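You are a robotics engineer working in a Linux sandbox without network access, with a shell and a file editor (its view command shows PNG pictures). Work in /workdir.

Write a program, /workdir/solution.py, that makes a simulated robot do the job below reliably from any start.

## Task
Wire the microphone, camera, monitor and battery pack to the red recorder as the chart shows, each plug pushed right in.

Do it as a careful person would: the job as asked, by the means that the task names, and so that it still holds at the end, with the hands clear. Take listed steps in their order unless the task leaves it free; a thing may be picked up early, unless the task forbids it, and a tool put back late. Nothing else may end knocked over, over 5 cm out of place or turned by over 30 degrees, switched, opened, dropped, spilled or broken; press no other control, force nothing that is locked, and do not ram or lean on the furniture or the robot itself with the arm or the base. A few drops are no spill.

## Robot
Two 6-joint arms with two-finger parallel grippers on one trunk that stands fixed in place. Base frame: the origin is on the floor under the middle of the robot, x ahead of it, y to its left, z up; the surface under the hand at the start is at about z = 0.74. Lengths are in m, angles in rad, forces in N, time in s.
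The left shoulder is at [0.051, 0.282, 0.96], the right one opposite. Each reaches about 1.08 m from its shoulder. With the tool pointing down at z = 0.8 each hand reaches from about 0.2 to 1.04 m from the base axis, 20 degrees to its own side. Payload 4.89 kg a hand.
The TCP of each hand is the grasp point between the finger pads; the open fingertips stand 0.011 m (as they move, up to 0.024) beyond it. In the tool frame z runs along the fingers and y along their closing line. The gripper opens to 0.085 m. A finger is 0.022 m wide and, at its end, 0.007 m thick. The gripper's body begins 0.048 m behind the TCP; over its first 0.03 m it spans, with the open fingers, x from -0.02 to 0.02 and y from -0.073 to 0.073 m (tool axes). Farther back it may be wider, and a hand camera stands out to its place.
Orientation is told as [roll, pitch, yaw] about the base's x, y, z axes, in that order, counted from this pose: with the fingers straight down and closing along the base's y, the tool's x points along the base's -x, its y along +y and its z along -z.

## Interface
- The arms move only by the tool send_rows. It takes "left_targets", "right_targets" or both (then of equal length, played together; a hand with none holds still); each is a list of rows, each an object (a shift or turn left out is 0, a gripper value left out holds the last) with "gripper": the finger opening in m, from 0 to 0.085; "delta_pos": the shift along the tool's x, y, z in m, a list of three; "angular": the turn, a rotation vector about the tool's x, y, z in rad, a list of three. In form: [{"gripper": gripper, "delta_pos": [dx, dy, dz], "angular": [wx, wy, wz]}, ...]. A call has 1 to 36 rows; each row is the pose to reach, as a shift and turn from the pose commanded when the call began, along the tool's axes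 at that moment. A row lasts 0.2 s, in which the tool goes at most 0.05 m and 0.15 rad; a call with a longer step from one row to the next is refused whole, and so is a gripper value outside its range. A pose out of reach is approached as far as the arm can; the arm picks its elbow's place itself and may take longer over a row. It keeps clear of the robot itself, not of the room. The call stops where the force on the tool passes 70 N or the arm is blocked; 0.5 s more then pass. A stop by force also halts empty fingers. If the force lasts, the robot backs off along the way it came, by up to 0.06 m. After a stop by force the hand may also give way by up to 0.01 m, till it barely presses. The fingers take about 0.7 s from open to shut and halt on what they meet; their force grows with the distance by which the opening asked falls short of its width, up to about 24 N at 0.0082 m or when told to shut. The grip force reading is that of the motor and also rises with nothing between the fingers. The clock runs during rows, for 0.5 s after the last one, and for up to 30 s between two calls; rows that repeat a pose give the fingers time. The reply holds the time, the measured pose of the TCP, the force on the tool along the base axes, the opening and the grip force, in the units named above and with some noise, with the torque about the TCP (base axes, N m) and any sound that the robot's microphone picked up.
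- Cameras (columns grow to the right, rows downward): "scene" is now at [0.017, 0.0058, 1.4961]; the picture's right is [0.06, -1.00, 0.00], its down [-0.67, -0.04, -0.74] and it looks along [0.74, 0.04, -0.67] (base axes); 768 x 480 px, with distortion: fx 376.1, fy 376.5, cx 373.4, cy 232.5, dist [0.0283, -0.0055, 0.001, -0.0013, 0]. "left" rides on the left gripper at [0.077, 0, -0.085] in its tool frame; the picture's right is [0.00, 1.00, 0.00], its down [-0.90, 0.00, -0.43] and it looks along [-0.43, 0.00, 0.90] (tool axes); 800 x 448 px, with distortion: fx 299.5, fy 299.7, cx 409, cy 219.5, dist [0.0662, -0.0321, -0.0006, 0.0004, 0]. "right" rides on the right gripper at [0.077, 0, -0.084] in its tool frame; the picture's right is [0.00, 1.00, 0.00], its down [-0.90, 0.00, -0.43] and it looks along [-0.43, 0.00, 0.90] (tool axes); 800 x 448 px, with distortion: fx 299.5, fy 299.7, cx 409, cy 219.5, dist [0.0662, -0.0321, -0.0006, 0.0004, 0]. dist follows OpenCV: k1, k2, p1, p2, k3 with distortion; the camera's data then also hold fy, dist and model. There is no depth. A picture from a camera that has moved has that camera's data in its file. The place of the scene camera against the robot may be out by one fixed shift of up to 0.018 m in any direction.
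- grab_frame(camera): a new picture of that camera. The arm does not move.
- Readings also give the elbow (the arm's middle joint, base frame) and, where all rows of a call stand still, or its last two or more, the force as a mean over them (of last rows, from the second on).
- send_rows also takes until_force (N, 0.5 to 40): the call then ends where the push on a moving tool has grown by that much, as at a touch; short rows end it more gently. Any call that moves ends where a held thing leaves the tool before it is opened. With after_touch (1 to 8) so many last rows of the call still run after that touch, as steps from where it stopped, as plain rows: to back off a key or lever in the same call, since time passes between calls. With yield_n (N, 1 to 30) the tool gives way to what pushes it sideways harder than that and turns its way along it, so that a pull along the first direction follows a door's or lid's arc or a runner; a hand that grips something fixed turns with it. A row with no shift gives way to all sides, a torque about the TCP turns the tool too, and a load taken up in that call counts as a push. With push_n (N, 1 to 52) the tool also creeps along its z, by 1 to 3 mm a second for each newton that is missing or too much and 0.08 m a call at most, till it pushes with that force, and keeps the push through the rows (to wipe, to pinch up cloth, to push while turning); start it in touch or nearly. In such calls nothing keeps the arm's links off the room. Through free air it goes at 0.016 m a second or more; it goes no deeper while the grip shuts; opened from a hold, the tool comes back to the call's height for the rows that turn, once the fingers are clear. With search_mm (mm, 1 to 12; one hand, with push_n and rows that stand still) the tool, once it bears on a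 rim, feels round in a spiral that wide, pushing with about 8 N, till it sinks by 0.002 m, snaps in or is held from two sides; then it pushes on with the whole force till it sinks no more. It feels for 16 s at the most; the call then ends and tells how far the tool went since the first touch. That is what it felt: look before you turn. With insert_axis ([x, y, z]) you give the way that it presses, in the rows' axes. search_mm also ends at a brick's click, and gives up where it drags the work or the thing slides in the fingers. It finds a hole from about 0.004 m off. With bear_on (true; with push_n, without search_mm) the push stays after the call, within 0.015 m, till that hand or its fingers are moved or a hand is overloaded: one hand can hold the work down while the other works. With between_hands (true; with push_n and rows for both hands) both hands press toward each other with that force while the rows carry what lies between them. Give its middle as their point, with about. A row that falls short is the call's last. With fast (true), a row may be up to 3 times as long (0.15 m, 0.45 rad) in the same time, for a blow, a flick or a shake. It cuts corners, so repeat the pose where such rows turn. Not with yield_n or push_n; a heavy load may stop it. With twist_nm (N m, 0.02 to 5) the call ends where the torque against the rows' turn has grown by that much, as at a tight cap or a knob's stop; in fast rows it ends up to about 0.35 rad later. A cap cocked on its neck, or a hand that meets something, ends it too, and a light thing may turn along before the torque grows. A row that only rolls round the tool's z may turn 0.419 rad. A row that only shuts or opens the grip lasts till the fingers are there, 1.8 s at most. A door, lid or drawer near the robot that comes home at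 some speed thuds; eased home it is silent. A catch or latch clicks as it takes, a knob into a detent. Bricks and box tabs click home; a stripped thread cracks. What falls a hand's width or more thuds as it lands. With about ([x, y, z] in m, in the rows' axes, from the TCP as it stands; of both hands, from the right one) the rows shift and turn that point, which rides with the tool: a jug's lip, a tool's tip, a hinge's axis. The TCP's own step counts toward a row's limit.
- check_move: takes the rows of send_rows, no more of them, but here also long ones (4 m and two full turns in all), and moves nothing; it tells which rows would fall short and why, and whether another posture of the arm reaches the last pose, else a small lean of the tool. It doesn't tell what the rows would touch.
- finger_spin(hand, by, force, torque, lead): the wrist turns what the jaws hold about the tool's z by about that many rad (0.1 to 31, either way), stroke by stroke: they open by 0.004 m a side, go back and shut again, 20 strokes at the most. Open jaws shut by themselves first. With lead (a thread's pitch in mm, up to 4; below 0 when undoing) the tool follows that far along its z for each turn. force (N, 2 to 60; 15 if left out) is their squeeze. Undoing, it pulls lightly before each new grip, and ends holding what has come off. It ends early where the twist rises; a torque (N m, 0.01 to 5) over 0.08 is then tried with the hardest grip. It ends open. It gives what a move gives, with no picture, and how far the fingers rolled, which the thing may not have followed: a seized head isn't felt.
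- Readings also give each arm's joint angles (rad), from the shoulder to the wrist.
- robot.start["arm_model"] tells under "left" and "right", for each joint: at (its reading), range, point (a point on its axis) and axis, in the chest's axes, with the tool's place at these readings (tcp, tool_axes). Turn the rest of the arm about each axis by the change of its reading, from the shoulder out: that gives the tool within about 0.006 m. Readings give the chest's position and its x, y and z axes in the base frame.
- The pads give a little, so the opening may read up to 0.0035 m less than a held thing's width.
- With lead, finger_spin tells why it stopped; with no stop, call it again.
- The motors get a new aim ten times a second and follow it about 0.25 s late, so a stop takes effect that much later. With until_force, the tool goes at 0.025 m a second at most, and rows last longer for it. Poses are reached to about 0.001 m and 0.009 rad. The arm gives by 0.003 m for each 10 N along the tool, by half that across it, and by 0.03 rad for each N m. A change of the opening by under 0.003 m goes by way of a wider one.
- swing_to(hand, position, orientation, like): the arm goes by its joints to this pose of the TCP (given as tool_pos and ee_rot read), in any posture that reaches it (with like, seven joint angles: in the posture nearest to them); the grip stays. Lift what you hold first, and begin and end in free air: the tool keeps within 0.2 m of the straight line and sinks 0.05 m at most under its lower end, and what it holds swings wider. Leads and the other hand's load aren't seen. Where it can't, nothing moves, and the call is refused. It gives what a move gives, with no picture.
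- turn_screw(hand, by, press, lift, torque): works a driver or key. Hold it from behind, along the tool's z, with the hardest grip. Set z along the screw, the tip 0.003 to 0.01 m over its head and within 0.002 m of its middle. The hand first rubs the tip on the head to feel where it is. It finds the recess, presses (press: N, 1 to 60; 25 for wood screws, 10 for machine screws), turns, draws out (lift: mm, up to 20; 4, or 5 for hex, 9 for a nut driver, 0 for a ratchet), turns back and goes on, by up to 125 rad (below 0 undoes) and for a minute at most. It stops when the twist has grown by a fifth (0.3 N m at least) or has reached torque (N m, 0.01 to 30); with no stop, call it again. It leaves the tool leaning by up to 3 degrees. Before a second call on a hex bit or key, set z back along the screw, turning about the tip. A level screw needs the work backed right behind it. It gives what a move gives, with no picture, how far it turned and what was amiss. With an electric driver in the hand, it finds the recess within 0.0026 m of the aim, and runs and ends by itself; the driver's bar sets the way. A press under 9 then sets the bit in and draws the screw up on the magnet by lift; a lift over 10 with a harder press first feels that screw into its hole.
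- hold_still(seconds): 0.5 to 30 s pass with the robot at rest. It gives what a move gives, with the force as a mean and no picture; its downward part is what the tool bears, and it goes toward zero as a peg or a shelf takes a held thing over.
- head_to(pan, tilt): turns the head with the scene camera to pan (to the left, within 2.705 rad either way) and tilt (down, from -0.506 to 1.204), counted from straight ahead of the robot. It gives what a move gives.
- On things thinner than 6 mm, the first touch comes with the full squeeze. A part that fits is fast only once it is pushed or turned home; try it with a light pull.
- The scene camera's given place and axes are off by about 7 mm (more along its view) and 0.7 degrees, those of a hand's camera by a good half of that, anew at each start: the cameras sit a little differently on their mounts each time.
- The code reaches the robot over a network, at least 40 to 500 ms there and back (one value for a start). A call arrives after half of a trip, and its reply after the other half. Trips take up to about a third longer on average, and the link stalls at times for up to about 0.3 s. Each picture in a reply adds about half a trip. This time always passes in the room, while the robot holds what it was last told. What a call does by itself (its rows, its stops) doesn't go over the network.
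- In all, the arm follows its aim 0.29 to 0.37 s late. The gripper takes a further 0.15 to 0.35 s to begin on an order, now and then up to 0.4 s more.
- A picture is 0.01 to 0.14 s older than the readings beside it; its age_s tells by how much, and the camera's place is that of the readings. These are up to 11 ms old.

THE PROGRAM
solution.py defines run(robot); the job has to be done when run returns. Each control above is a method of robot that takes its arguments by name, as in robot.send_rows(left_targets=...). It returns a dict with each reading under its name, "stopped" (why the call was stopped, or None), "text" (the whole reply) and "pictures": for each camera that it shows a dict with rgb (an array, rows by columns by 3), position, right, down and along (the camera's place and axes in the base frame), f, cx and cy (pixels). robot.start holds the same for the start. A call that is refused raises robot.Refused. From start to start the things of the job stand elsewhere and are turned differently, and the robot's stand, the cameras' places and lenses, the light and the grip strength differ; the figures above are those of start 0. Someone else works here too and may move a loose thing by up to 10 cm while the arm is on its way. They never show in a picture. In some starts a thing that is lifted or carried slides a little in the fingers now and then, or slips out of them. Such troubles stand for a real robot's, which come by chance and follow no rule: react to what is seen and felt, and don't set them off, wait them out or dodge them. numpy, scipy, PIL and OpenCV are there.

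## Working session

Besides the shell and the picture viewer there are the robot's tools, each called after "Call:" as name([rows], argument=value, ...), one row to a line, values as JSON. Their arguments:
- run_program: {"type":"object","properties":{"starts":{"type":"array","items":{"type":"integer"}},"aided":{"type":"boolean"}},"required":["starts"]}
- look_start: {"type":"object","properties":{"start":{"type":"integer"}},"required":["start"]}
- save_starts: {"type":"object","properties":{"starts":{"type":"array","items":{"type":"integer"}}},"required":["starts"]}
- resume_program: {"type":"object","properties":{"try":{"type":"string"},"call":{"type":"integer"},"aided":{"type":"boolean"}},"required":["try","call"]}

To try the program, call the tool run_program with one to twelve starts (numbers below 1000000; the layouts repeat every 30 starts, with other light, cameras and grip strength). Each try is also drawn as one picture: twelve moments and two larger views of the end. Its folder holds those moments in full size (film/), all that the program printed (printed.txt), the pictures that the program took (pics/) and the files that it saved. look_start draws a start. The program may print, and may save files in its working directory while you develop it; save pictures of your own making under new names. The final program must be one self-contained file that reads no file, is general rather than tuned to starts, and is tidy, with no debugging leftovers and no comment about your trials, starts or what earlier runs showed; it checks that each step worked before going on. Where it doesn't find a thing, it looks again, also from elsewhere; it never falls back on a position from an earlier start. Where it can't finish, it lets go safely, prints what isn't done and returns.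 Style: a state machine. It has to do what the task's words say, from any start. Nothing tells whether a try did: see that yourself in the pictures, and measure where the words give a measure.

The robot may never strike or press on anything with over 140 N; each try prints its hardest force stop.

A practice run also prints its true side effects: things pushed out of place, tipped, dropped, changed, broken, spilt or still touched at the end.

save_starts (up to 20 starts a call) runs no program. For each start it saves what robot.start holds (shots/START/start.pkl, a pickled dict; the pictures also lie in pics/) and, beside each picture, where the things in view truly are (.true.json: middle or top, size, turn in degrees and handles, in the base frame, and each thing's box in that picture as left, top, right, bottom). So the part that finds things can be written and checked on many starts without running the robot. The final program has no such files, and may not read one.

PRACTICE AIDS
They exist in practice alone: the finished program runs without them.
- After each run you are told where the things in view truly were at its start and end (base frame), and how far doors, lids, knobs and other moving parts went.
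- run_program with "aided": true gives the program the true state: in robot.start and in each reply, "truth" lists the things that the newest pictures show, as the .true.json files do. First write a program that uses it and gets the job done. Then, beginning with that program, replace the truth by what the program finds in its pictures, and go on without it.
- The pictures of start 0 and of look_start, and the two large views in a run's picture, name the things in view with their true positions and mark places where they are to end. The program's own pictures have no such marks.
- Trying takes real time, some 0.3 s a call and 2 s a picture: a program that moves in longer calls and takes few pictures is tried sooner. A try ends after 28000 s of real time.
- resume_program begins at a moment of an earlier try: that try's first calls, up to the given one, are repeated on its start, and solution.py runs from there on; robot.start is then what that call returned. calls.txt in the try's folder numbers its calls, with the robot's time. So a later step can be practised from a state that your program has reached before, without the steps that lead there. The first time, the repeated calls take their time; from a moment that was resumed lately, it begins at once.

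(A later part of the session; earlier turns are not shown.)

Call:
run_program(starts=[96,98,119,92,99,101,102,103,116,107,115,106], aided=true)

```text
start 96: the program ran to its end; ended at 469 s after 182 calls; force stops 0; side effects: none; picture: runs/026_start96/film.png
truly, at the start (base frame, m): red lead middle [0.951, -0.103, 0.746]; red plug middle [0.943, 0.155, 0.747], turned 7.0 degrees; red plug middle [0.955, -0.362, 0.746], turned 1.0 degrees; blue lead middle [0.734, -0.105, 0.743]; blue plug middle [0.782, 0.113, 0.746], turned -12.0 degrees; blue plug middle [0.687, -0.322, 0.746], turned -12.0 degrees; white lead middle [0.852, -0.075, 0.743]; white plug middle [0.843, 0.153, 0.746], turned 2.0 degrees; white plug middle [0.86, -0.302, 0.746], turned 2.0 degrees; yellow lead middle [0.89, -0.115, 0.743]; yellow plug middle [0.89, 0.142, 0.746], turned 0.0 degrees; yellow plug middle [0.89, -0.372, 0.746], turned 0.0 degrees; camera middle [0.671, 0.191, 0.781], turned -101.0 degrees; battery pack middle [0.715, -0.424, 0.771], turned -84.0 degrees; microphone middle [0.829, 0.244, 0.82], turned -92.0 degrees; thumb nut middle [0.715, 0.38, 0.753], turned -90.0 degrees
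truly, at the end (base frame, m): red lead middle [0.851, -0.03, 0.747]; red plug middle [0.916, 0.18, 0.746], turned -1.0 degrees; red plug middle [0.825, -0.236, 0.747], turned -51.0 degrees; blue lead middle [0.734, -0.105, 0.743]; blue plug middle [0.782, 0.113, 0.746], turned -12.0 degrees; blue plug middle [0.687, -0.322, 0.746], turned -12.0 degrees; white lead middle [0.828, -0.06, 0.743]; white plug middle [0.843, 0.167, 0.746], turned 1.0 degrees; white plug middle [0.797, -0.285, 0.746], turned -1.0 degrees; yellow lead middle [0.849, -0.117, 0.743]; yellow plug middle [0.882, 0.135, 0.746], turned 2.0 degrees; yellow plug middle [0.861, -0.357, 0.746], turned 28.0 degrees; battery pack middle [0.715, -0.424, 0.771], turned -84.0 degrees; camera middle [0.671, 0.191, 0.781], turned -101.0 degrees; thumb nut middle [0.715, 0.38, 0.753], turned -90.0 degrees; white spacer middle [0.78, 0.38, 0.757], turned -90.0 degrees
[3] lift_off: a move was stopped: stopped in row 2 (right hand): the held thing left the tool; the commanded pose is now the measured one
[7] lead_round: the red lead is stuck fast
plugged 0 setbacks 3 calls 182 [] real 1314s cpu 188s

start 98: the program ran to its end; ended at 114 s after 57 calls; force stops 0; side effects: none; picture: runs/026_start98/film.png
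truly, at the start (base frame, m): red lead middle [0.981, -0.112, 0.743]; red plug middle [1.004, 0.147, 0.746], turned -5.0 degrees; red plug middle [0.957, -0.371, 0.746], turned -5.0 degrees; blue lead middle [0.876, -0.173, 0.743]; blue plug middle [0.922, 0.044, 0.746], turned -9.0 degrees; blue plug middle [0.825, -0.39, 0.747], turned -13.0 degrees; white lead middle [0.929, -0.106, 0.743]; white plug middle [0.939, 0.121, 0.746], turned 1.0 degrees; white plug middle [0.917, -0.333, 0.746], turned -3.0 degrees; yellow lead middle [0.979, 0.049, 0.744]; yellow plug middle [0.976, 0.307, 0.746], turned 0.0 degrees; yellow plug middle [0.993, -0.207, 0.747], turned 8.0 degrees; battery pack middle [0.814, -0.281, 0.772], turned -78.0 degrees; camera middle [0.768, 0.13, 0.781], turned -85.0 degrees; monitor middle [0.84, -0.52, 0.795], turned -99.0 degrees; recorder middle [0.803, -0.097, 0.767], turned -75.0 degrees
truly, at the end (base frame, m): red lead middle [0.981, -0.112, 0.743]; red plug middle [1.004, 0.147, 0.746], turned -5.0 degrees; red plug middle [0.957, -0.371, 0.746], turned -5.0 degrees; blue lead middle [0.876, -0.173, 0.743]; blue plug middle [0.922, 0.044, 0.746], turned -9.0 degrees; blue plug middle [0.825, -0.39, 0.746], turned -13.0 degrees; white lead middle [0.929, -0.106, 0.743]; white plug middle [0.939, 0.121, 0.746], turned 1.0 degrees; white plug middle [0.917, -0.333, 0.746], turned -3.0 degrees; yellow lead middle [0.979, 0.049, 0.744]; yellow plug middle [0.976, 0.307, 0.746], turned 0.0 degrees; yellow plug middle [0.993, -0.207, 0.747], turned 8.0 degrees; battery pack middle [0.783, -0.28, 0.771], turned -95.0 degrees; microphone middle [0.844, 0.27, 0.82], turned -107.0 degrees; thumb nut middle [0.815, 0.43, 0.753], turned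 -90.0 degrees; camera middle [0.768, 0.13, 0.781], turned -85.0 degrees
[3] lift_off: a move was stopped: stopped in row 2 (left hand): the held thing left the tool; the commanded pose is now the measured one
plugged 0 setbacks 1 calls 57 [] real 417s cpu 59s

start 119: the program ran to its end; ended at 255 s after 112 calls; force stops 0; side effects: none; picture: runs/026_start119/film.png
truly, at the start (base frame, m): red lead middle [0.954, -0.083, 0.744]; red plug middle [0.916, 0.174, 0.746], turned 8.0 degrees; red plug middle [0.992, -0.339, 0.746], turned 9.0 degrees; blue lead middle [0.748, 0.045, 0.743]; blue plug middle [0.762, 0.267, 0.746], turned -4.0 degrees; blue plug middle [0.733, -0.177, 0.747], turned -4.0 degrees; white lead middle [0.846, -0.024, 0.743]; white plug middle [0.847, 0.204, 0.746], turned 0.0 degrees; white plug middle [0.845, -0.251, 0.746], turned 0.0 degrees; yellow lead middle [0.89, -0.015, 0.743]; yellow plug middle [0.89, 0.242, 0.746], turned 0.0 degrees; yellow plug middle [0.89, -0.272, 0.746], turned 0.0 degrees; camera middle [0.671, 0.236, 0.781], turned -85.0 degrees; thumb nut middle [0.715, 0.48, 0.753], turned -90.0 degrees; microphone middle [0.833, 0.378, 0.82], turned -97.0 degrees; battery pack middle [0.731, -0.27, 0.771], turned -93.0 degrees
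truly, at the end (base frame, m): red lead middle [0.908, -0.089, 0.759]; red plug middle [0.893, 0.106, 0.747], turned 145.0 degrees; red plug middle [0.927, -0.272, 0.749], turned 17.0 degrees; blue lead middle [0.748, 0.045, 0.743]; blue plug middle [0.762, 0.267, 0.746], turned -4.0 degrees; blue plug middle [0.733, -0.178, 0.746], turned -4.0 degrees; white lead middle [0.846, -0.024, 0.743]; white plug middle [0.847, 0.204, 0.746], turned 0.0 degrees; white plug middle [0.845, -0.251, 0.746], turned 0.0 degrees; yellow lead middle [0.882, -0.015, 0.743]; yellow plug middle [0.89, 0.241, 0.746], turned -3.0 degrees; yellow plug middle [0.89, -0.273, 0.746], turned 0.0 degrees; camera middle [0.671, 0.236, 0.781], turned -85.0 degrees; battery pack middle [0.731, -0.27, 0.771], turned -93.0 degrees; microphone middle [0.833, 0.378, 0.82], turned -97.0 degrees; thumb nut middle [0.715, 0.48, 0.753], turned -90.0 degrees
plugged 0 setbacks 1 calls 112 [] real 843s cpu 117s

start 92: the program ran to its end; ended at 228 s after 83 calls; force stops 0; side effects: none; picture: runs/026_start92/film.png
truly, at the start (base frame, m): red lead middle [0.969, -0.114, 0.745]; red plug middle [0.942, 0.143, 0.746], turned -1.0 degrees; red plug middle [0.993, -0.373, 0.746], turned 5.0 degrees; blue lead middle [0.814, -0.131, 0.743]; blue plug middle [0.817, 0.092, 0.746], turned -1.0 degrees; blue plug middle [0.81, -0.353, 0.746], turned -1.0 degrees; white lead middle [0.855, -0.105, 0.743]; white plug middle [0.855, 0.123, 0.746], turned 0.0 degrees; white plug middle [0.855, -0.333, 0.746], turned 0.0 degrees; yellow lead middle [0.887, -0.13, 0.743]; yellow plug middle [0.889, 0.128, 0.746], turned 0.0 degrees; yellow plug middle [0.887, -0.387, 0.746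], turned 0.0 degrees; battery pack middle [0.727, -0.373, 0.771], turned -85.0 degrees; camera middle [0.706, 0.127, 0.781], turned -115.0 degrees; recorder middle [0.736, -0.125, 0.767], turned -87.0 degrees; thumb nut middle [0.715, 0.38, 0.753], turned -90.0 degrees
truly, at the end (base frame, m): red lead middle [0.914, -0.116, 0.752]; red plug middle [0.91, 0.099, 0.746], turned 22.0 degrees; red plug middle [0.748, -0.215, 0.795], turned -96.0 degrees; blue lead middle [0.814, -0.131, 0.743]; blue plug middle [0.817, 0.092, 0.746], turned -1.0 degrees; blue plug middle [0.81, -0.353, 0.746], turned -1.0 degrees; white lead middle [0.855, -0.105, 0.743]; white plug middle [0.855, 0.123, 0.746], turned 0.0 degrees; white plug middle [0.855, -0.333, 0.746], turned 0.0 degrees; yellow lead middle [0.887, -0.13, 0.743]; yellow plug middle [0.889, 0.128, 0.746], turned 0.0 degrees; yellow plug middle [0.887, -0.387, 0.746], turned 0.0 degrees; camera middle [0.706, 0.127, 0.781], turned -115.0 degrees; battery pack middle [0.727, -0.373, 0.771], turned -85.0 degrees; recorder middle [0.736, -0.125, 0.767], turned -87.0 degrees; microphone middle [0.86, 0.257, 0.82], turned -98.0 degrees
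[4] draw_out: the red plug is not in the fingers
plugged 0 setbacks 1 calls 83 [] real 804s cpu 109s

start 99: the program ran to its end; ended at 1673 s after 833 calls; force stops 0; side effects: red lead b is still touched; red lead is still touched; picture: runs/026_start99/film.png
truly, at the start (base frame, m): red lead middle [0.959, -0.006, 0.746]; red plug middle [0.941, 0.254, 0.746], turned 4.0 degrees; red plug middle [0.974, -0.266, 0.747], turned 4.0 degrees; blue lead middle [0.82, 0.034, 0.743]; blue plug middle [0.822, 0.256, 0.746], turned 0.0 degrees; blue plug middle [0.818, -0.189, 0.746], turned -1.0 degrees; white lead middle [0.855, -0.005, 0.743]; white plug middle [0.855, 0.223, 0.746], turned 0.0 degrees; white plug middle [0.855, -0.233, 0.746], turned 0.0 degrees; yellow lead middle [0.89, -0.015, 0.743]; yellow plug middle [0.89, 0.242, 0.746], turned 0.0 degrees; yellow plug middle [0.89, -0.272, 0.746], turned 0.0 degrees; battery pack middle [0.682, -0.198, 0.771], turned -98.0 degrees; camera middle [0.679, 0.236, 0.781], turned -112.0 degrees; monitor middle [0.877, -0.387, 0.795], turned -81.0 degrees; recorder middle [0.727, -0.023, 0.767], turned -96.0 degrees
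truly, at the end (base frame, m): red lead middle [0.681, -0.275, 0.904]; red plug middle [0.787, -0.268, 0.751], turned -131.0 degrees; red plug middle [0.613, -0.327, 1.003], turned -71.0 degrees; blue lead middle [0.773, -0.088, 0.743]; blue plug middle [0.833, 0.122, 0.746], turned -7.0 degrees; blue plug middle [0.684, -0.287, 0.746], turned -16.0 degrees; white lead middle [0.916, -0.131, 0.743]; white plug middle [0.908, 0.072, 0.746], turned 34.0 degrees; white plug middle [0.824, -0.333, 0.746], turned -18.0 degrees; yellow lead middle [0.957, -0.079, 0.743]; yellow plug middle [0.897, 0.143, 0.746], turned 36.0 degrees; wiring chart middle [0.878, -0.346, 0.884], turned -69.0 degrees; camera middle [0.679, 0.236, 0.781], turned -112.0 degrees; battery pack middle [0.648, -0.189, 0.771], turned -94.0 degrees; thumb nut middle [0.715, 0.48, 0.753], turned -90.0 degrees; white spacer middle [0.78, 0.48, 0.757], turned -90.0 degrees
[5] hold_chart: a move was stopped: the right hand fell short
[6] survey: the chart was not seen
[8] survey: the chart was not seen
[10] survey: the chart was not seen
[12] survey: the chart was not seen
[14] survey: the chart was not seen
[16] survey: the chart was not seen
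[18] survey: the chart was not seen
[20] survey: the chart was not seen
[22] survey: the chart was not seen
[24] survey: the chart was not seen
[26] survey: the chart was not seen
[28] survey: the chart was not seen
[30] survey: the chart was not seen
[32] survey: the chart was not seen
[34] survey: the chart was not seen
[36] survey: the chart was not seen
[38] survey: the chart was not seen
[40] survey: the chart was not seen
[42] survey: the chart was not seen
[44] survey: the chart was not seen
[46] survey: the chart was not seen
[48] survey: the chart was not seen
[50] survey: the chart was not seen
[52] survey: the chart was not seen
[54] survey: the chart was not seen
[56] survey: the chart was not seen
[58] survey: the chart was not seen
[60] survey: the chart was not seen
[62] survey: the chart was not seen
[64] survey: the chart was not seen
[66] survey: the chart was not seen
[68] survey: the chart was not seen
[70] survey: the chart was not seen
[72] survey: the chart was not seen
[74] survey: the chart was not seen
[76] survey: the chart was not seen
[78] survey: the chart was not seen
[80] survey: the chart was not seen
[82] survey: the chart was not seen
[84] survey: the chart was not seen
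[86] survey: the chart was not seen
[88] survey: the chart was not seen
[90] survey: the chart was not seen
Not done: blue plug in recorder CAMERA, blue plug in camera OUT, yellow plug in recorder SCREEN, white plug in recorder POWER, white plug in battery OUT, yellow plug in monitor IN, red plug in recorder MIC, red plug in microphone OUT
plugged None setbacks 44 calls 833 [] real 7714s cpu 917s

start 101: the program ran to its end; ended at 443 s after 176 calls; force stops 0; side effects: none; picture: runs/026_start101/film.png
truly, at the start (base frame, m): red lead middle [1.068, -0.08, 0.745]; red plug middle [1.052, 0.18, 0.746], turned 5.0 degrees; red plug middle [1.085, -0.339, 0.746], turned 4.0 degrees; blue lead middle [0.906, -0.026, 0.743]; blue plug middle [0.918, 0.196, 0.746], turned -3.0 degrees; blue plug middle [0.894, -0.248, 0.746], turned -3.0 degrees; white lead middle [0.949, -0.028, 0.743]; white plug middle [0.952, 0.2, 0.746], turned -1.0 degrees; white plug middle [0.945, -0.255, 0.746], turned -1.0 degrees; yellow lead middle [0.99, -0.067, 0.743]; yellow plug middle [0.992, 0.191, 0.746], turned 0.0 degrees; yellow plug middle [0.989, -0.324, 0.746], turned 0.0 degrees; battery pack middle [0.794, -0.275, 0.771], turned -117.0 degrees
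truly, at the end (base frame, m): red lead middle [1.002, -0.055, 0.747]; red plug middle [0.812, 0.048, 0.748], turned 1.0 degrees; red plug middle [1.03, -0.219, 0.75], turned -61.0 degrees; blue lead middle [0.906, -0.026, 0.743]; blue plug middle [0.918, 0.196, 0.746], turned -3.0 degrees; blue plug middle [0.894, -0.248, 0.746], turned -3.0 degrees; white lead middle [0.949, -0.028, 0.743]; white plug middle [0.952, 0.2, 0.746], turned -1.0 degrees; white plug middle [0.945, -0.255, 0.746], turned -1.0 degrees; yellow lead middle [0.98, -0.065, 0.743]; yellow plug middle [0.978, 0.189, 0.746], turned 5.0 degrees; yellow plug middle [0.952, -0.319, 0.746], turned -5.0 degrees; battery pack middle [0.794, -0.275, 0.771], turned -117.0 degrees; thumb nut middle [0.815, 0.43, 0.753], turned -90.0 degrees; camera middle [0.785, 0.139, 0.781], turned -72.0 degrees; thumb nut middle [0.815, 0.49, 0.753], turned -90.0 degrees
[4] lead_round: the red lead is stuck fast
[10] draw_out: a move was stopped: stopped in row 3 (left hand): the held thing left the tool; the commanded pose is now the measured one
[11] survey: the chart was not seen
plugged 0 setbacks 3 calls 176 ['thud'] real 1223s cpu 175s

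start 102: the program ran to its end; ended at 168 s after 83 calls; force stops 0; side effects: none; picture: runs/026_start102/film.png
truly, at the start (base frame, m): red lead middle [0.949, 0.091, 0.744]; red plug middle [0.992, 0.346, 0.746], turned -10.0 degrees; red plug middle [0.906, -0.165, 0.746], turned -9.0 degrees; blue lead middle [0.798, -0.026, 0.743]; blue plug middle [0.781, 0.196, 0.746], turned 4.0 degrees; blue plug middle [0.815, -0.248, 0.746], turned 4.0 degrees; white lead middle [0.845, -0.023, 0.743]; white plug middle [0.833, 0.205, 0.746], turned 3.0 degrees; white plug middle [0.855, -0.25, 0.746], turned 3.0 degrees; yellow lead middle [0.89, -0.015, 0.743]; yellow plug middle [0.89, 0.242, 0.746], turned 0.0 degrees; yellow plug middle [0.89, -0.272, 0.746], turned 0.0 degrees; battery pack middle [0.672, -0.216, 0.771], turned -73.0 degrees; camera middle [0.681, 0.257, 0.781], turned -90.0 degrees; recorder middle [0.716, -0.011, 0.767], turned -91.0 degrees; microphone middle [0.831, 0.357, 0.82], turned -80.0 degrees
truly, at the end (base frame, m): red lead middle [0.939, 0.163, 0.744]; red plug middle [0.994, 0.343, 0.747], turned -14.0 degrees; red plug middle [0.883, -0.037, 0.747], turned 30.0 degrees; blue lead middle [0.798, -0.026, 0.743]; blue plug middle [0.781, 0.196, 0.746], turned 4.0 degrees; blue plug middle [0.815, -0.248, 0.746], turned 4.0 degrees; white lead middle [0.845, -0.022, 0.743]; white plug middle [0.833, 0.205, 0.746], turned 3.0 degrees; white plug middle [0.855, -0.25, 0.746], turned 3.0 degrees; yellow lead middle [0.877, -0.015, 0.743]; yellow plug middle [0.89, 0.243, 0.746], turned 0.0 degrees; yellow plug middle [0.89, -0.271, 0.746], turned 2.0 degrees; camera middle [0.681, 0.257, 0.781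], turned -90.0 degrees; battery pack middle [0.672, -0.216, 0.771], turned -73.0 degrees; microphone middle [0.831, 0.357, 0.82], turned -80.0 degrees; thumb nut middle [0.715, 0.48, 0.753], turned -90.0 degrees
[4] draw_out: the red lead is still caught
plugged 0 setbacks 1 calls 83 [] real 696s cpu 82s

start 103: the program ran to its end; ended at 154 s after 79 calls; force stops 0; side effects: none; picture: runs/026_start103/film.png
truly, at the start (base frame, m): red lead middle [1.046, -0.013, 0.744]; red plug middle [1.038, 0.247, 0.746], turned 2.0 degrees; red plug middle [1.056, -0.272, 0.746], turned 0.0 degrees; blue lead middle [0.874, -0.011, 0.743]; blue plug middle [0.85, 0.21, 0.746], turned 6.0 degrees; blue plug middle [0.898, -0.233, 0.746], turned 6.0 degrees; white lead middle [0.947, 0.033, 0.743]; white plug middle [0.94, 0.261, 0.746], turned 2.0 degrees; white plug middle [0.953, -0.195, 0.746], turned 2.0 degrees; yellow lead middle [0.99, -0.015, 0.743]; yellow plug middle [0.99, 0.242, 0.746], turned 0.0 degrees; yellow plug middle [0.99, -0.272, 0.746], turned 0.0 degrees; camera middle [0.76, 0.21, 0.781], turned -91.0 degrees; microphone middle [0.864, 0.361, 0.82], turned -72.0 degrees; thumb nut middle [0.815, 0.48, 0.753], turned -90.0 degrees; white spacer middle [0.88, 0.48, 0.757], turned -90.0 degrees
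truly, at the end (base frame, m): red lead middle [0.994, -0.061, 0.748]; red plug middle [1.0, 0.191, 0.746], turned -15.0 degrees; red plug middle [1.022, -0.302, 0.748], turned -10.0 degrees; blue lead middle [0.874, -0.011, 0.743]; blue plug middle [0.85, 0.21, 0.746], turned 6.0 degrees; blue plug middle [0.898, -0.233, 0.746], turned 6.0 degrees; white lead middle [0.946, 0.033, 0.743]; white plug middle [0.94, 0.261, 0.746], turned 2.0 degrees; white plug middle [0.953, -0.195, 0.746], turned 2.0 degrees; yellow lead middle [0.988, -0.015, 0.743]; yellow plug middle [0.99, 0.243, 0.746], turned 0.0 degrees; yellow plug middle [0.99, -0.273, 0.746], turned 0.0 degrees; camera middle [0.76, 0.21, 0.781], turned -91.0 degrees; battery pack middle [0.795, -0.27, 0.771], turned -108.0 degrees; microphone middle [0.864, 0.361, 0.82], turned -72.0 degrees; thumb nut middle [0.815, 0.48, 0.753], turned -90.0 degrees
plugged 0 setbacks 1 calls 79 [] real 628s cpu 78s

start 116: the program ran to its end; ended at 235 s after 102 calls; force stops 0; side effects: none; picture: runs/026_start116/film.png
truly, at the start (base frame, m): red lead middle [1.05, -0.01, 0.744]; red plug middle [1.05, 0.25, 0.747], turned 0.0 degrees; red plug middle [1.059, -0.269, 0.747], turned 11.0 degrees; blue lead middle [0.892, -0.12, 0.743]; blue plug middle [0.912, 0.101, 0.749], turned -8.0 degrees; blue plug middle [0.884, -0.343, 0.746], turned -2.0 degrees; white lead middle [0.881, -0.02, 0.743]; white plug middle [0.909, 0.206, 0.746], turned -8.0 degrees; white plug middle [0.852, -0.246, 0.746], turned -7.0 degrees; yellow lead middle [0.99, -0.015, 0.743]; yellow plug middle [0.99, 0.242, 0.746], turned 0.0 degrees; yellow plug middle [0.99, -0.272, 0.746], turned 0.0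 degrees; camera middle [0.798, 0.191, 0.781], turned -58.0 degrees; battery pack middle [0.773, -0.212, 0.771], turned -92.0 degrees; recorder middle [0.798, -0.019, 0.767], turned -84.0 degrees
truly, at the end (base frame, m): red lead middle [0.982, 0.02, 0.748]; red plug middle [1.036, 0.228, 0.748], turned 9.0 degrees; red plug middle [0.982, -0.204, 0.751], turned 20.0 degrees; blue lead middle [0.892, -0.12, 0.743]; blue plug middle [0.911, 0.101, 0.749], turned -8.0 degrees; blue plug middle [0.884, -0.343, 0.746], turned -2.0 degrees; white lead middle [0.881, -0.02, 0.743]; yellow lead middle [0.981, -0.032, 0.743]; yellow plug middle [0.99, 0.225, 0.746], turned -1.0 degrees; yellow plug middle [0.997, -0.287, 0.746], turned 13.0 degrees; battery pack middle [0.773, -0.212, 0.771], turned -92.0 degrees; camera middle [0.798, 0.191, 0.781], turned -58.0 degrees; microphone middle [0.896, 0.353, 0.82], turned -98.0 degrees; thumb nut middle [0.815, 0.48, 0.753], turned -90.0 degrees; white spacer middle [0.88, 0.48, 0.757], turned -90.0 degrees; thumb nut middle [0.815, 0.54, 0.753], turned -90.0 degrees
plugged 0 setbacks 1 calls 102 [] real 805s cpu 91s

start 107: the program ran to its end; ended at 376 s after 149 calls; force stops 0; side effects: none; picture: runs/026_start107/film.png
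truly, at the start (base frame, m): red lead middle [1.017, -0.058, 0.746]; red plug middle [1.012, 0.203, 0.746], turned 1.0 degrees; red plug middle [1.02, -0.319, 0.746], turned 1.0 degrees; blue lead middle [0.87, -0.075, 0.743]; blue plug middle [0.87, 0.147, 0.746], turned 0.0 degrees; blue plug middle [0.87, -0.297, 0.746], turned 0.0 degrees; white lead middle [0.905, -0.055, 0.743]; white plug middle [0.905, 0.173, 0.746], turned 0.0 degrees; white plug middle [0.905, -0.283, 0.746], turned 0.0 degrees; yellow lead middle [0.94, -0.065, 0.743]; yellow plug middle [0.94, 0.192, 0.746], turned 0.0 degrees; yellow plug middle [0.94, -0.322, 0.746], turned 0.0 degrees; camera middle [0.768, 0.24, 0.781], turned -100.0 degrees; thumb nut middle [0.765, 0.43, 0.753], turned -90.0 degrees; battery pack middle [0.727, -0.31, 0.771], turned -114.0 degrees; white spacer middle [0.83, 0.43, 0.757], turned -90.0 degrees
truly, at the end (base frame, m): red lead middle [1.001, -0.046, 0.748]; red plug middle [0.962, -0.23, 0.752], turned -75.0 degrees; blue lead middle [0.87, -0.075, 0.743]; blue plug middle [0.87, 0.147, 0.746], turned 0.0 degrees; blue plug middle [0.87, -0.297, 0.746], turned 0.0 degrees; white lead middle [0.904, -0.055, 0.743]; white plug middle [0.905, 0.173, 0.746], turned 1.0 degrees; white plug middle [0.896, -0.282, 0.746], turned -4.0 degrees; yellow lead middle [0.931, -0.068, 0.743]; yellow plug middle [0.921, 0.187, 0.746], turned 6.0 degrees; yellow plug middle [0.915, -0.323, 0.746], turned -2.0 degrees; camera middle [0.768, 0.24, 0.781], turned -100.0 degrees; recorder middle [0.772, -0.056, 0.767], turned -85.0 degrees; battery pack middle [0.727, -0.31, 0.771], turned -114.0 degrees; microphone middle [0.935, 0.316, 0.82], turned -72.0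 degrees; thumb nut middle [0.765, 0.43, 0.753], turned -90.0 degrees
[4] lead_round: the red lead is stuck fast
[10] draw_out: a move was stopped: stopped in row 5 (left hand): the held thing left the tool; the commanded pose is now the measured one
plugged 0 setbacks 2 calls 149 [] real 1097s cpu 181s

start 115: the program ran to its end; ended at 315 s after 135 calls; force stops 0; side effects: none; picture: runs/026_start115/film.png
truly, at the start (base frame, m): red lead middle [0.987, -0.176, 0.745]; red plug middle [0.96, 0.08, 0.746], turned 2.0 degrees; red plug middle [1.018, -0.429, 0.746], turned -6.0 degrees; blue lead middle [0.868, -0.111, 0.743]; blue plug middle [0.868, 0.112, 0.746], turned 0.0 degrees; blue plug middle [0.869, -0.333, 0.746], turned 0.0 degrees; white lead middle [0.912, -0.135, 0.743]; white plug middle [0.903, 0.092, 0.746], turned 2.0 degrees; white plug middle [0.92, -0.363, 0.746], turned 2.0 degrees; yellow lead middle [0.968, -0.027, 0.743]; yellow plug middle [0.995, 0.228, 0.746], turned -6.0 degrees; yellow plug middle [0.943, -0.281, 0.746], turned -6.0 degrees; camera middle [0.741, 0.113, 0.781], turned -102.0 degrees; battery pack middle [0.787, -0.31, 0.771], turned -87.0 degrees; recorder middle [0.752, -0.128, 0.767], turned -92.0 degrees; thumb nut middle [0.765, 0.38, 0.753], turned -90.0 degrees
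truly, at the end (base frame, m): red lead middle [0.933, -0.194, 0.755]; red plug middle [0.921, 0.044, 0.747], turned -23.0 degrees; red plug middle [0.979, -0.41, 0.75], turned 13.0 degrees; blue lead middle [0.868, -0.111, 0.743]; blue plug middle [0.868, 0.112, 0.746], turned 0.0 degrees; white lead middle [0.911, -0.135, 0.743]; white plug middle [0.903, 0.092, 0.746], turned 1.0 degrees; white plug middle [0.92, -0.363, 0.746], turned 4.0 degrees; yellow lead middle [0.967, -0.027, 0.743]; yellow plug middle [0.995, 0.228, 0.746], turned -5.0 degrees; yellow plug middle [0.933, -0.282, 0.746], turned -8.0 degrees; battery pack middle [0.787, -0.31, 0.771], turned -87.0 degrees; thumb nut middle [0.765, 0.38, 0.753], turned -90.0 degrees; thumb nut middle [0.765, 0.44, 0.753], turned -90.0 degrees; white spacer middle [0.83, 0.38, 0.757], turned -90.0 degrees; recorder middle [0.752, -0.128, 0.767], turned -92.0 degrees
[7] take_caught: the fingers hold more than the red plug
[11] take_caught: the fingers hold more than the red plug
plugged 0 setbacks 3 calls 135 [] real 1001s cpu 172s

start 106: the program ran to its end; ended at 185 s after 72 calls; force stops 0; side effects: none; picture: runs/026_start106/film.png
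truly, at the start (base frame, m): red lead middle [0.958, -0.021, 0.745]; red plug middle [0.938, 0.237, 0.746], turned 4.0 degrees; red plug middle [0.979, -0.278, 0.746], turned 5.0 degrees; blue lead middle [0.798, 0.002, 0.743]; blue plug middle [0.782, 0.224, 0.746], turned 4.0 degrees; blue plug middle [0.814, -0.22, 0.746], turned 4.0 degrees; white lead middle [0.84, -0.011, 0.743]; white plug middle [0.829, 0.217, 0.746], turned 3.0 degrees; white plug middle [0.85, -0.238, 0.746], turned 3.0 degrees; yellow lead middle [0.89, -0.015, 0.743]; yellow plug middle [0.89, 0.242, 0.746], turned 0.0 degrees; yellow plug middle [0.89, -0.272, 0.746], turned 0.0 degrees; camera middle [0.677, 0.193, 0.781], turned -104.0 degrees; battery pack middle [0.711, -0.233, 0.771], turned -69.0 degrees; recorder middle [0.686, -0.033, 0.767], turned -79.0 degrees; microphone middle [0.804, 0.353, 0.82], turned -93.0 degrees
truly, at the end (base frame, m): red lead middle [0.869, -0.056, 0.752]; red plug middle [0.924, 0.168, 0.746], turned 140.0 degrees; red plug middle [0.923, -0.286, 0.747], turned 88.0 degrees; blue lead middle [0.798, 0.002, 0.743]; blue plug middle [0.782, 0.224, 0.746], turned 4.0 degrees; blue plug middle [0.814, -0.22, 0.746], turned 4.0 degrees; white lead middle [0.84, -0.011, 0.743]; white plug middle [0.829, 0.217, 0.746], turned 3.0 degrees; white plug middle [0.85, -0.238, 0.746], turned 3.0 degrees; yellow lead middle [0.889, -0.015, 0.743]; yellow plug middle [0.89, 0.243, 0.746], turned 0.0 degrees; yellow plug middle [0.884, -0.273, 0.746], turned -3.0 degrees; battery pack middle [0.711, -0.233, 0.771], turned -69.0 degrees; camera middle [0.677, 0.193, 0.781], turned -104.0 degrees; microphone middle [0.804, 0.353, 0.82], turned -93.0 degrees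; thumb nut middle [0.715, 0.48, 0.753], turned -90.0 degrees
plugged 0 setbacks 1 calls 72 [] real 664s cpu 86s
```

```bash
cd /workdir; cat dev/lg.sh; grep -vE "^   (blue|yellow|white|red) " runs/026_start99/log.txt | sed -n 8,70p | cut -c1-170
```

```text
#!/bin/bash
# lg.sh RUN START FROMCALL TOCALL
awk -v a=$3 -v b=$4 '$1+0>=a && $1 ~ /^[0-9]+$/ && $1+0<=b {p=1} $1 ~ /^[0-9]+$/ && $1+0>b {exit} p' runs/0$1_start$2/log.txt | grep -v -E 'took|^   (blue|yellow|white|red|plan|device)' | sed -E 's/stopped in row/STOP/; s/ \((left|right) hand\)//; s/the force on the tool changed.*//; s/it sank and bears.*/sank/; s/\.[0-9]([] ])/\1/g; s/ +/ /g; s/\[ /[/g; s/ \]/]/g; s/ t[0-9]+ / /; s/w0\.0/w/' | cut -c1-110
   snags [('red', 'chart', 'left', np.True_)]
   survey took 201s cpu 30s file 1
== choose (call 18)
   choose took 0s cpu 0s file 2
== take_caught (call 18)
19 t51 r n6  p[ 576.4 -361.7 1026.8] F[ 0.3  0.5 -0.4] T0.02 w0.0002   
20 t70 l n17  p[940.7 251.5 798. ] F[ 0.1  0.1 -0.4] T0.03 w0.0218   
22 t71 l n2  p[942.8 251.  784.1] F[ 0.9 -0.1 -0.2] T0.02 w0.0218   
23 t72 l n2  p[942.9 249.2 785.2] F[0.9 0.1 0.4] T0.04 w0.0218   
24 t74 l n2  p[941.8 250.2 784.1] F[-0.4 -0.2  0.5] T0.07 w0.0218   
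25 t75 l n2 until=5 p[942.7 250.7 765.1] F[-0.4 -0.4 -0.2] T0.05 w0.0218   
26 t77 l n1  p[942.5 250.7 765. ] F[ 0.1 -1.2  0. ] T0.01 w0.0132   
27 t78 l n1  p[942.6 250.6 765. ] F[ 0.8 -1.1  0.2] T0.03 w0.0132   
   plan left red ('shift', array([-18.2,   4.1,  -0.2]), array([-0.,  1.,  0.])) cost 1.5/5.1 pitch 90 roll 0 plug [942.3 250.8 746.7] [-0.09  1.    0.01] w 0.013
   take_caught took 129s cpu 16s file 3
== lead_round (call 27)
28 t89 r n16  p[ 969.9 -259.2  804.6] F[0.1 1.  0.1] T0.05 w0.0220   
30 t90 r n2  p[ 968.9 -263.7  785.6] F[ 0.3  0.8 -0.2] T0.02 w0.0220   
31 t92 r n2  p[ 970.1 -263.3  786.6] F[ 1.3  0.8 -0.5] T0.02 w0.0220   
32 t93 r n2 until=5 p[ 971.3 -263.7  766.3] F[-0.2  1.  -0.4] T0.04 w0.0220   
33 t95 r n1  p[ 971.3 -263.7  766.5] F[ 0.1 -0.1  0.4] T0.05 w0.0132   
34 t96 l n1 until=3 p[942.4 226.5 765. ] F[0.1 1.7 0.7] T0.04 w0.0129   
35 t102 r n12  p[ 919.5 -256.   768.6] F[-0.2 -0.5 -1. ] T0.05 w0.0132   
36 t104 r n7  p[ 906.5 -231.3  766. ] F[-0.3 -3.4 -0.2] T0.12 w0.0132   
37 t106 r n5  p[ 903.6 -200.5  765.7] F[ 0.8 -5.7  2.4] T0.23 w0.0132   
38 t108 r n6  p[ 904.6 -184.1  765.5] F[ 1.  -6.3  2.5] T0.27 w0.0128   
39 t110 r n6  p[ 906.3 -164.6  765.8] F[ 0.6 -7.1  0.9] T0.21 w0.0134   
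40 t111 r n2  p[ 905.9 -145.9  767.1] F[-0.6 -9.7 -1.4] T0.33 w0.0134   
41 t112 r n2  p[ 906.7 -123.3  777.2] F[ 0.2 -3.9 -2.7] T0.20 w0.0134   
42 t114 r n2  p[ 907.7 -101.7  775.3] F[-0.2 -9.3 -2.1] T0.33 w0.0134   
43 t115 r n2  p[908.7 -76.3 775.1] F[  0.3 -10.1  -2.3] T0.37 w0.0134   
44 t116 r n3  p[ 907.8 -103.6  776.2] F[-0.6  1.1  0.3] T0.01 w0.0134   
45 t118 r n3  p[ 906.4 -140.4  773.3] F[ 0.6  0.9 -0.1] T0.03 w0.0134   
46 t119 r n3  p[ 907.6 -171.6  770.3] F[0.6 2.8 1.5] T0.09 w0.0134   
47 t120 r n3  p[ 908.8 -204.3  769.2] F[1.2 6.6 1.7] T0.19 w0.0134   
48 t122 r n2  p[ 912.  -223.2  768. ] F[ 0.6 21.4  4.1] T0.65 w0.0129   
49 t124 r n1  p[ 911.3 -217.   768.8] F[ 0.5  2.2 -0.1] T0.08 w0.0238   
50 t126 r n2 until=4 p[ 911.2 -218.9  775.1] F[ 0.6  2.  -1.6] T0.07 w0.0240  stopped in row 1 (right hand): the force on the tool changed by as much as was asked; the co
   lead_round took 183s cpu 10s file 4
== hold_chart (call 50)
51 t130 r n9  p[926.1 -21.9 818.5] F[ -4.4 -37.9  -2.8] T0.82 w0.0127   
52 t133 r n10  p[ 918.  -198.9  771.2] F[1.3 1.7 4.3] T0.05 w0.0134   
TROUBLE a move was stopped: the right hand fell short
   hold_chart took 29s cpu 2s file 4
== recover (call 52)
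53 t136 l n2  p[942.6 253.3 787.3] F[ 0.6 -2.3 -0.7] T0.03 w0.0129   
54 t138 l n1 until=4 p[942.5 250.7 765.4] F[0.7 0.2 1. ] T0.01 w0.0129   
55 t139 l n1  p[942.2 250.8 765.5] F[-0.2  0.7 -0.2] T0.03 w0.0229   
56 t142 r n2 until=6 p[ 917.2 -202.3  829.3] F[ 0.2  0.  -1.1] T0.02 w0.0128   
57 t145 r n8  p[ 753.7 -223.8 1012.4] F[0.1 0.2 0.1] T0.04 w0.0128   
58 t149 l n2 until=6 p[942.5 247.8 822.9] F[-0.3 -0.2  0.6] T0.04 w0.0229   
59 t153 l n12  p[ 758.   215.3 1010.2] F[ 0.6  0.6 -0.3] T0.04 w0.0229   
   recover took 43s cpu 3s file 5
== survey (call 59)
60 t155 l n5  p[ 680.   280.2 1020.7] F[-0.6 -0.7 -0.5] T0.04 w0.0000   
63 t158 l n12  p[ 778.1  199.4 1001. ] F[-0.5  0.8 -0.4] T0.04 w0.0000   
66 t162 l n12  p[800.4 139.6 999.3] F[-0.8  0.7  0.6] T0.01 w0.0000   
69 t165 l n9  p[869.8 238.9 999.4] F[-0.3  0.6  0.1] T0.02 w0.0000   
72 t168 l n8  p[ 819.8  320.8 1000.3] F[0.2 0.2 0.4] T0.05 w0.0000   
75 t171 l n10  p[659.  320.4 998.5] F[0.6 0.3 0.6] T0.01 w0.0000   
TROUBLE the chart was not seen
   survey took 200s cpu 17s file 6
== recover (call 77)
```

View /workdir/runs/026_start99/film.png

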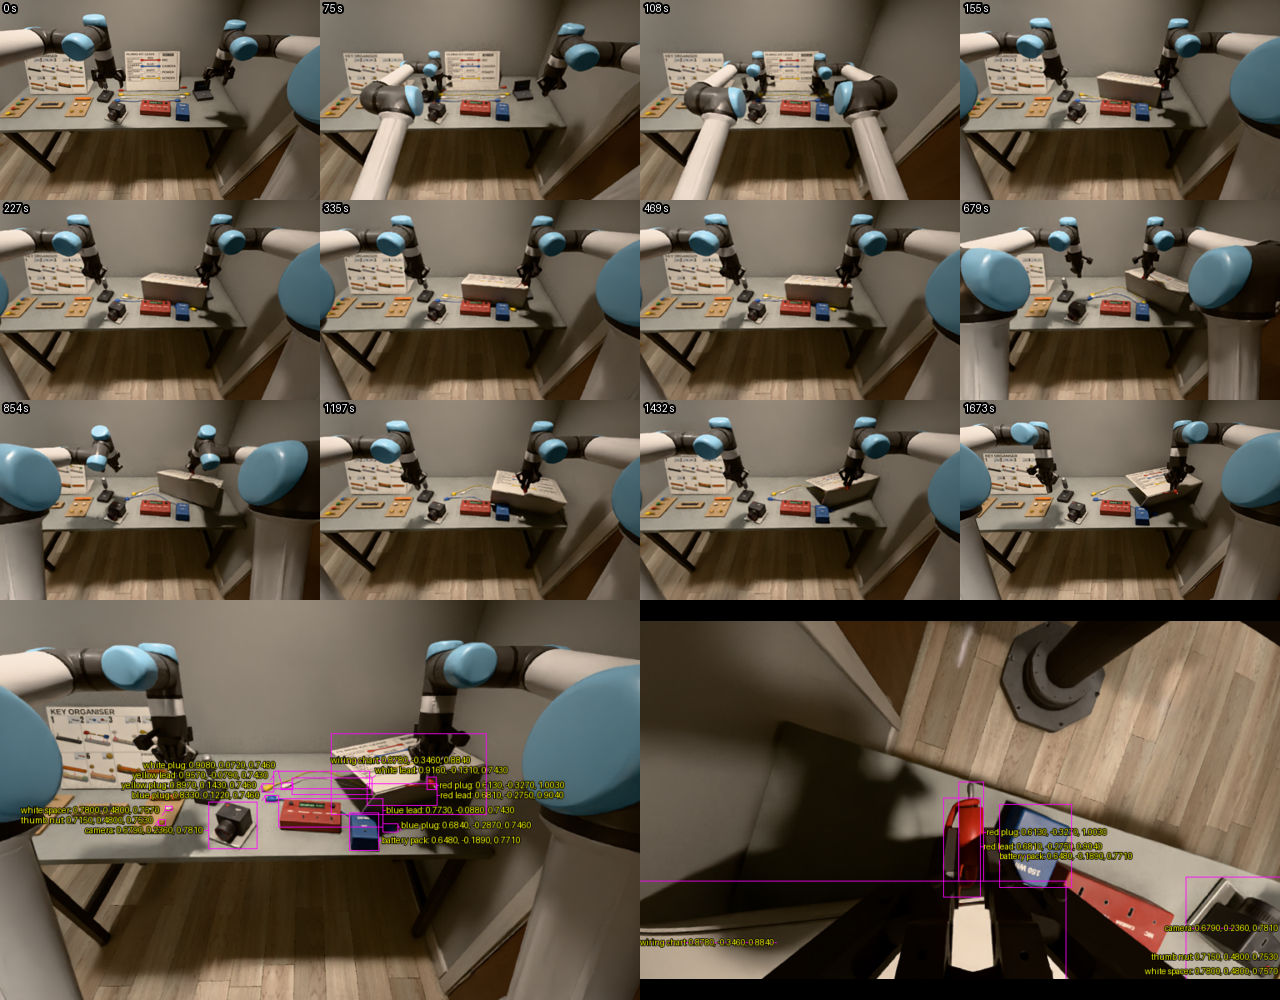

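```bash
cd /workdir; cat > dev/st.sh <<'EOF'
#!/bin/bash
# st.sh RUN START 'state regex'  : log lines of these states
awk -v r="$3" '/^== /{p=($2 ~ "^("r")$")} p' runs/0$1_start$2/log.txt | grep -v -E 'took|^   (blue|yellow|white|red|device)' | sed -E 's/stopped in row/STOP/; s/ \((left|right) hand\)//; s/the force on the tool changed.*//; s/it sank and bears.*/sank/; s/\.[0-9]([] ])/\1/g; s/ +/ /g; s/\[ /[/g; s/ \]/]/g; s/ t[0-9]+ / /; s/w0\.0/w/' | cut -c1-110
EOF
chmod +x dev/st.sh; for s in 96 98 119; do echo "#### $s"; dev/st.sh 26 $s 'clasp_device|lift_off' | tail -14; done; for s in 96 101 107 116; do echo "#### $s"; dev/st.sh 26 $s 'lead_round' | grep -v until=5 | tail -n +5| head -24; done
```

```text
#### 96
24 l n1 p[695 7 791] F[0 0. -0] T0.03 w399 
25 l n1 p[695 6 791] F[-0 0 0] T0.02 w399 
26 l n1 p[695 5. 790] F[0 -0 -0] T0.04 w399 
27 l n1 p[695 4 791.] F[-0 1 0] T0.06 w399 
28 l n1 p[695 4 791.] F[-1 6 -0] T0.09 w399 
29 l n1 p[695 4 790] F[-0 11 1] T0.12 w399 
30 l n1 p[695 4 790] F[-3. 15 2] T0.22 w403 
31 l n1 p[695 4 791.] F[-1. 19 0] T0.28 w403 
== lift_off (call 31)
32 l n3 p[695 3 803.] F[0 16 -6] T0.37 w400 
33 l n14 p[693 9 805] F[4 17. -3] T0.50 w405 
34 l n3 p[690 10. 792] F[-2 18 3] T0.59 w427 
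35 l n2 p[690 10 790] F[-0 1. -0] T0.07 w400 STOP 2: the held thing left the tool 
TROUBLE a move was stopped: STOP 2: the held thing left the tool; the commanded pose is now the measured one
#### 98
24 l n1 p[801. -218 808] F[-0 -0 -0] T0.02 w398 
25 l n1 p[802. -219 808] F[-0 -0 -0] T0.03 w398 
26 l n1 p[802. -219 808] F[1 0 0] T0.04 w398 
27 l n1 p[802 -220 808] F[-1 3 0] T0.08 w405 
28 l n1 p[802 -220 808] F[-4 8 1] T0.13 w405 
29 l n1 p[802 -220 808] F[-4 10 1] T0.18 w405 
30 l n1 p[802 -220 808] F[-6 15 0] T0.28 w405 
31 l n1 p[802 -220 808] F[-8 17 1] T0.39 w408 
== lift_off (call 31)
32 l n3 p[802 -220 819] F[-4 13 -5] T0.34 w408 
33 l n14 p[782 -218 821] F[0 12 -4] T0.38 w399 
34 l n3 p[784 -218 810] F[-0 13 3] T0.11 w414 
35 l n2 p[781 -218 808] F[0 0 -0] T0.03 w543 STOP 2: the held thing left the tool 
TROUBLE a move was stopped: STOP 2: the held thing left the tool; the commanded pose is now the measured one
#### 119
27 l n1 p[694 110 793] F[-0 5 0] T0.07 w398 
28 l n1 p[695 110 793] F[-3. 8 0] T0.15 w398 
29 l n1 p[695 110 793] F[-4 12 -0] T0.19 w398 
30 l n1 p[695 110 793] F[-5 15 2] T0.28 w405 
31 l n1 p[695 110 793] F[-7 19 1] T0.32 w405 
== lift_off (call 31)
32 l n3 p[695 109 806] F[-5 16 -6] T0.41 w400 
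33 l n14 p[684 113. 807] F[-1 15 -7] T0.43 w402 
34 l n3 p[685. 112 793] F[0 16 -0] T0.41 w402 
35 l n2 p[684 115. 793] F[0 -0 -0] T0.01 w401 
36 l n2 until=4 p[686. 144 845] F[0 0. 0] T0.04 w401 
37 l n10 p[768. 183 1009] F[0 0 -0] T0.02 w401 
38 r n2 until=4 p[672 -165 841] F[0 0 0] T0.05 w401 
39 r n11 p[768 -256 1010] F[-0 -0 -0] T0.04 w401 
#### 96
71 r n1 p[955 -357 766] F[-0 0 2] T0.05 w129 
72 l n1 until=3 p[942 124 768] F[0 1 -0] T0.06 w129 
73 r n8 p[930 -353 768.] F[4. 0 6] T0.16 w129 
74 r n8 p[912 -336 766] F[3 -9 5] T0.33 w129 
75 r n5 p[910 -308 765] F[-1 -24 7] T0.46 w129 
76 r n6 p[910 -295 765] F[-2 -49. 6.] T0.96 w129 
TROUBLE the red lead is stuck fast
== lead_round (call 113)
114 r n12 p[910. -306 798] F[-0 0 0.] T0.04 w223 
116 r n2 p[906. -305 784] F[-0 0 0] T0.02 w223 
117 r n2 p[907 -305 784] F[0 0 0] T0.02 w223 
119 r n1 p[906 -305 764] F[0 0 -0] T0.03 w131 
120 l n1 until=3 p[943 151 768] F[-0 0 -0] T0.05 w132 
121 r n6 p[895 -327 765.] F[0 2 0] T0.02 w131 
122 r n6 p[880 -304 766] F[1 0 -0] T0.04 w131 
123 r n5 p[877 -272. 765] F[0 -0 -2] T0.11 w129 
124 r n6 p[880 -256 764] F[0 -1 -0] T0.08 w129 
125 r n2 p[881 -237 765] F[0 -4. 0] T0.12 w131 
126 r n2 p[883 -217 770] F[-0 -2 -0] T0.10 w131 
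127 r n2 p[883 -198 775] F[-0 -3. -2.] T0.18 w131 
128 r n2 p[885 -172 775] F[-0 -4 -1] T0.13 w131 
129 r n2 p[885 -148 775] F[-0 -3 -2] T0.22 w131 
130 r n3 p[884 -178 775] F[-0 1 -0] T0.05 w131 
131 r n5 p[885 -213 771] F[-1 0 0] T0.05 w131 
#### 101
41 r n1 p[1074 -333 773] F[0 0 -0] T0.02 w180 
42 r n1 until=3 p[1074 -332 769] F[0 -0 1.] T0.03 w180 STOP 1: 
43 r n1 p[1074 -332 772.] F[-0 2 2] T0.08 w140 
44 r n1 p[1075. -333 769] F[0 0. 1.] T0.04 w174 
46 r n1 p[1074 -332 771] F[-1 0 3] T0.03 w143 
47 r n1 p[1074 -332 771] F[0 0 -0] T0.01 w182 
49 r n1 p[1075 -332 771] F[-0 0 5.] T0.02 w147 
50 l n1 until=3 p[1044. 159 772.] F[0. -0 1] T0.04 w140 STOP 1: 
51 r n6 p[1030 -322 773.] F[4 -0 5.] T0.17 w136 
52 r n5 p[1011 -300 772] F[2 -5 8] T0.26 w133 
53 r n6 p[1008 -278 772.] F[-4 -29 13.] T0.84 w133 
TROUBLE the red lead is stuck fast
== lead_round (call 97)
98 r n14 p[1006 -302 802] F[0 -0 -0] T0.04 w262 
100 r n2 p[1009 -302 786] F[0 -0 0.] T0.02 w262 
101 r n2 p[1011. -301 788.] F[1 -0 -0] T0.02 w262 
103 r n1 p[1014 -301 768] F[-0 -0 0] T0.04 w134 
104 l n1 until=3 p[1044 180. 771] F[0 -2 3] T0.11 w139 STOP 1: 
105 r n4 p[1000 -304 769] F[2 2 3.] T0.13 w134 
106 r n6 p[984. -281 768] F[2 -3 4.] T0.09 w134 
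107 r n5 p[982 -252 768] F[-0 -9 4] T0.30 w134 
108 r n6 p[983 -233 768] F[0 -10. 4] T0.36 w134 
109 r n2 p[985 -213 768.] F[-0 -8. 5.] T0.30 w134 
110 r n4 p[981 -191 770] F[0 -0 -0] T0.07 w134 
#### 107
33 r n2 p[1009 -316 787] F[0 0. 0] T0.04 w241 
35 r n1 p[1013 -316 767] F[0. 0 -0] T0.04 w181 
36 r n1 until=3 p[1012 -316 766] F[-0 0 1] T0.04 w181 STOP 1: 
37 r n1 p[1012 -316 766] F[0 -0 -0] T0.02 w133 
38 l n1 until=3 p[1006. 171 768] F[0 0 0.] T0.05 w132 
39 r n13 p[972 -314 777] F[13 4 14] T2.45 w133 
40 r n7 p[960 -293 767] F[3. -6 13] T0.25 w133 
41 r n5 p[955 -268. 766] F[0. -28. 11] T0.72 w130 
TROUBLE the red lead is stuck fast
== lead_round (call 80)
81 r n13 p[951 -280 800] F[0 -0 0] T0.03 w221 
83 r n2 p[950 -279 783] F[-0 0 -0] T0.02 w221 
85 r n1 p[950 -277 764] F[0. -0 2] T0.02 w133 
86 l n1 until=3 p[1005 185 769] F[0. 0 -0] T0.04 w134 
87 r n6 p[946 -291 767] F[0 0 -0] T0.04 w133 
88 r n8 p[932 -266 765] F[-1 -0 -1] T0.05 w133 
89 r n6 p[930 -241 764] F[-1 -5 0] T0.28 w128 
90 r n6 p[933 -219 764] F[-1 -7 -1.] T0.27 w129 
91 r n2 p[934 -201 766] F[-0 -6 -0] T0.20 w129 
92 r n2 p[936 -185 769] F[-1 -8 -0] T0.28 w129 
93 r n4 p[936 -160 777] F[0 -2 -1] T0.18 w129 
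94 r n2 p[936 -139 777] F[-0 -3 -1] T0.16 w129 
95 r n2 p[939 -112 777] F[-1 -3. -1] T0.16 w129 
96 r n3 p[935 -143. 777] F[-0 0 -0] T0.05 w129 
#### 116
39 r n1 until=3 p[1045 -263 769] F[0. 0 1.] T0.03 w181 STOP 1: 
40 r n1 p[1046 -262 770] F[-0 0 3.] T0.01 w135 
41 l n1 until=3 p[1041 225 771] F[0 1 -0] T0.08 w138 STOP 1: 
42 r n3 p[1024 -260 771] F[2 1 3.] T0.07 w135 
43 r n6 p[1006 -236 771.] F[2 -3 7] T0.27 w132 
44 r n6 p[1003 -204. 767] F[1 -0 2] T0.06 w132 
45 r n6 p[1005 -187 769] F[0 -0 1.] T0.05 w132 
46 r n2 p[1006 -170 769] F[-0 -1 -0] T0.05 w132 
47 r n4 p[1003 -151 775.] F[-0 -3 -1] T0.10 w132 
48 r n2 p[1004 -129 780] F[-0 -4 -1] T0.12 w132 
49 r n2 p[1003 -105 780] F[-0 -4 -1] T0.15 w132 
50 r n2 p[1004 -80 781.] F[-0 -4 -1] T0.14 w132 
51 r n3 p[1003 -110 780.] F[-0 0 0] T0.03 w132 
52 r n3 p[1004 -144 776] F[0 0 1.] T0.02 w132 
53 r n4 p[1008. -177 775] F[0 1 0] T0.04 w132 
54 r n3 p[1008 -209 773] F[0 2. 1] T0.12 w132 
55 r n2 p[1012 -234 770] F[-0 2 -0] T0.07 w132 
56 r n1 p[1012 -235 770] F[0 0 -0] T0.01 w230 
57 r n2 until=4 p[992 -224 825] F[0 0 0] T0.02 w230 
```

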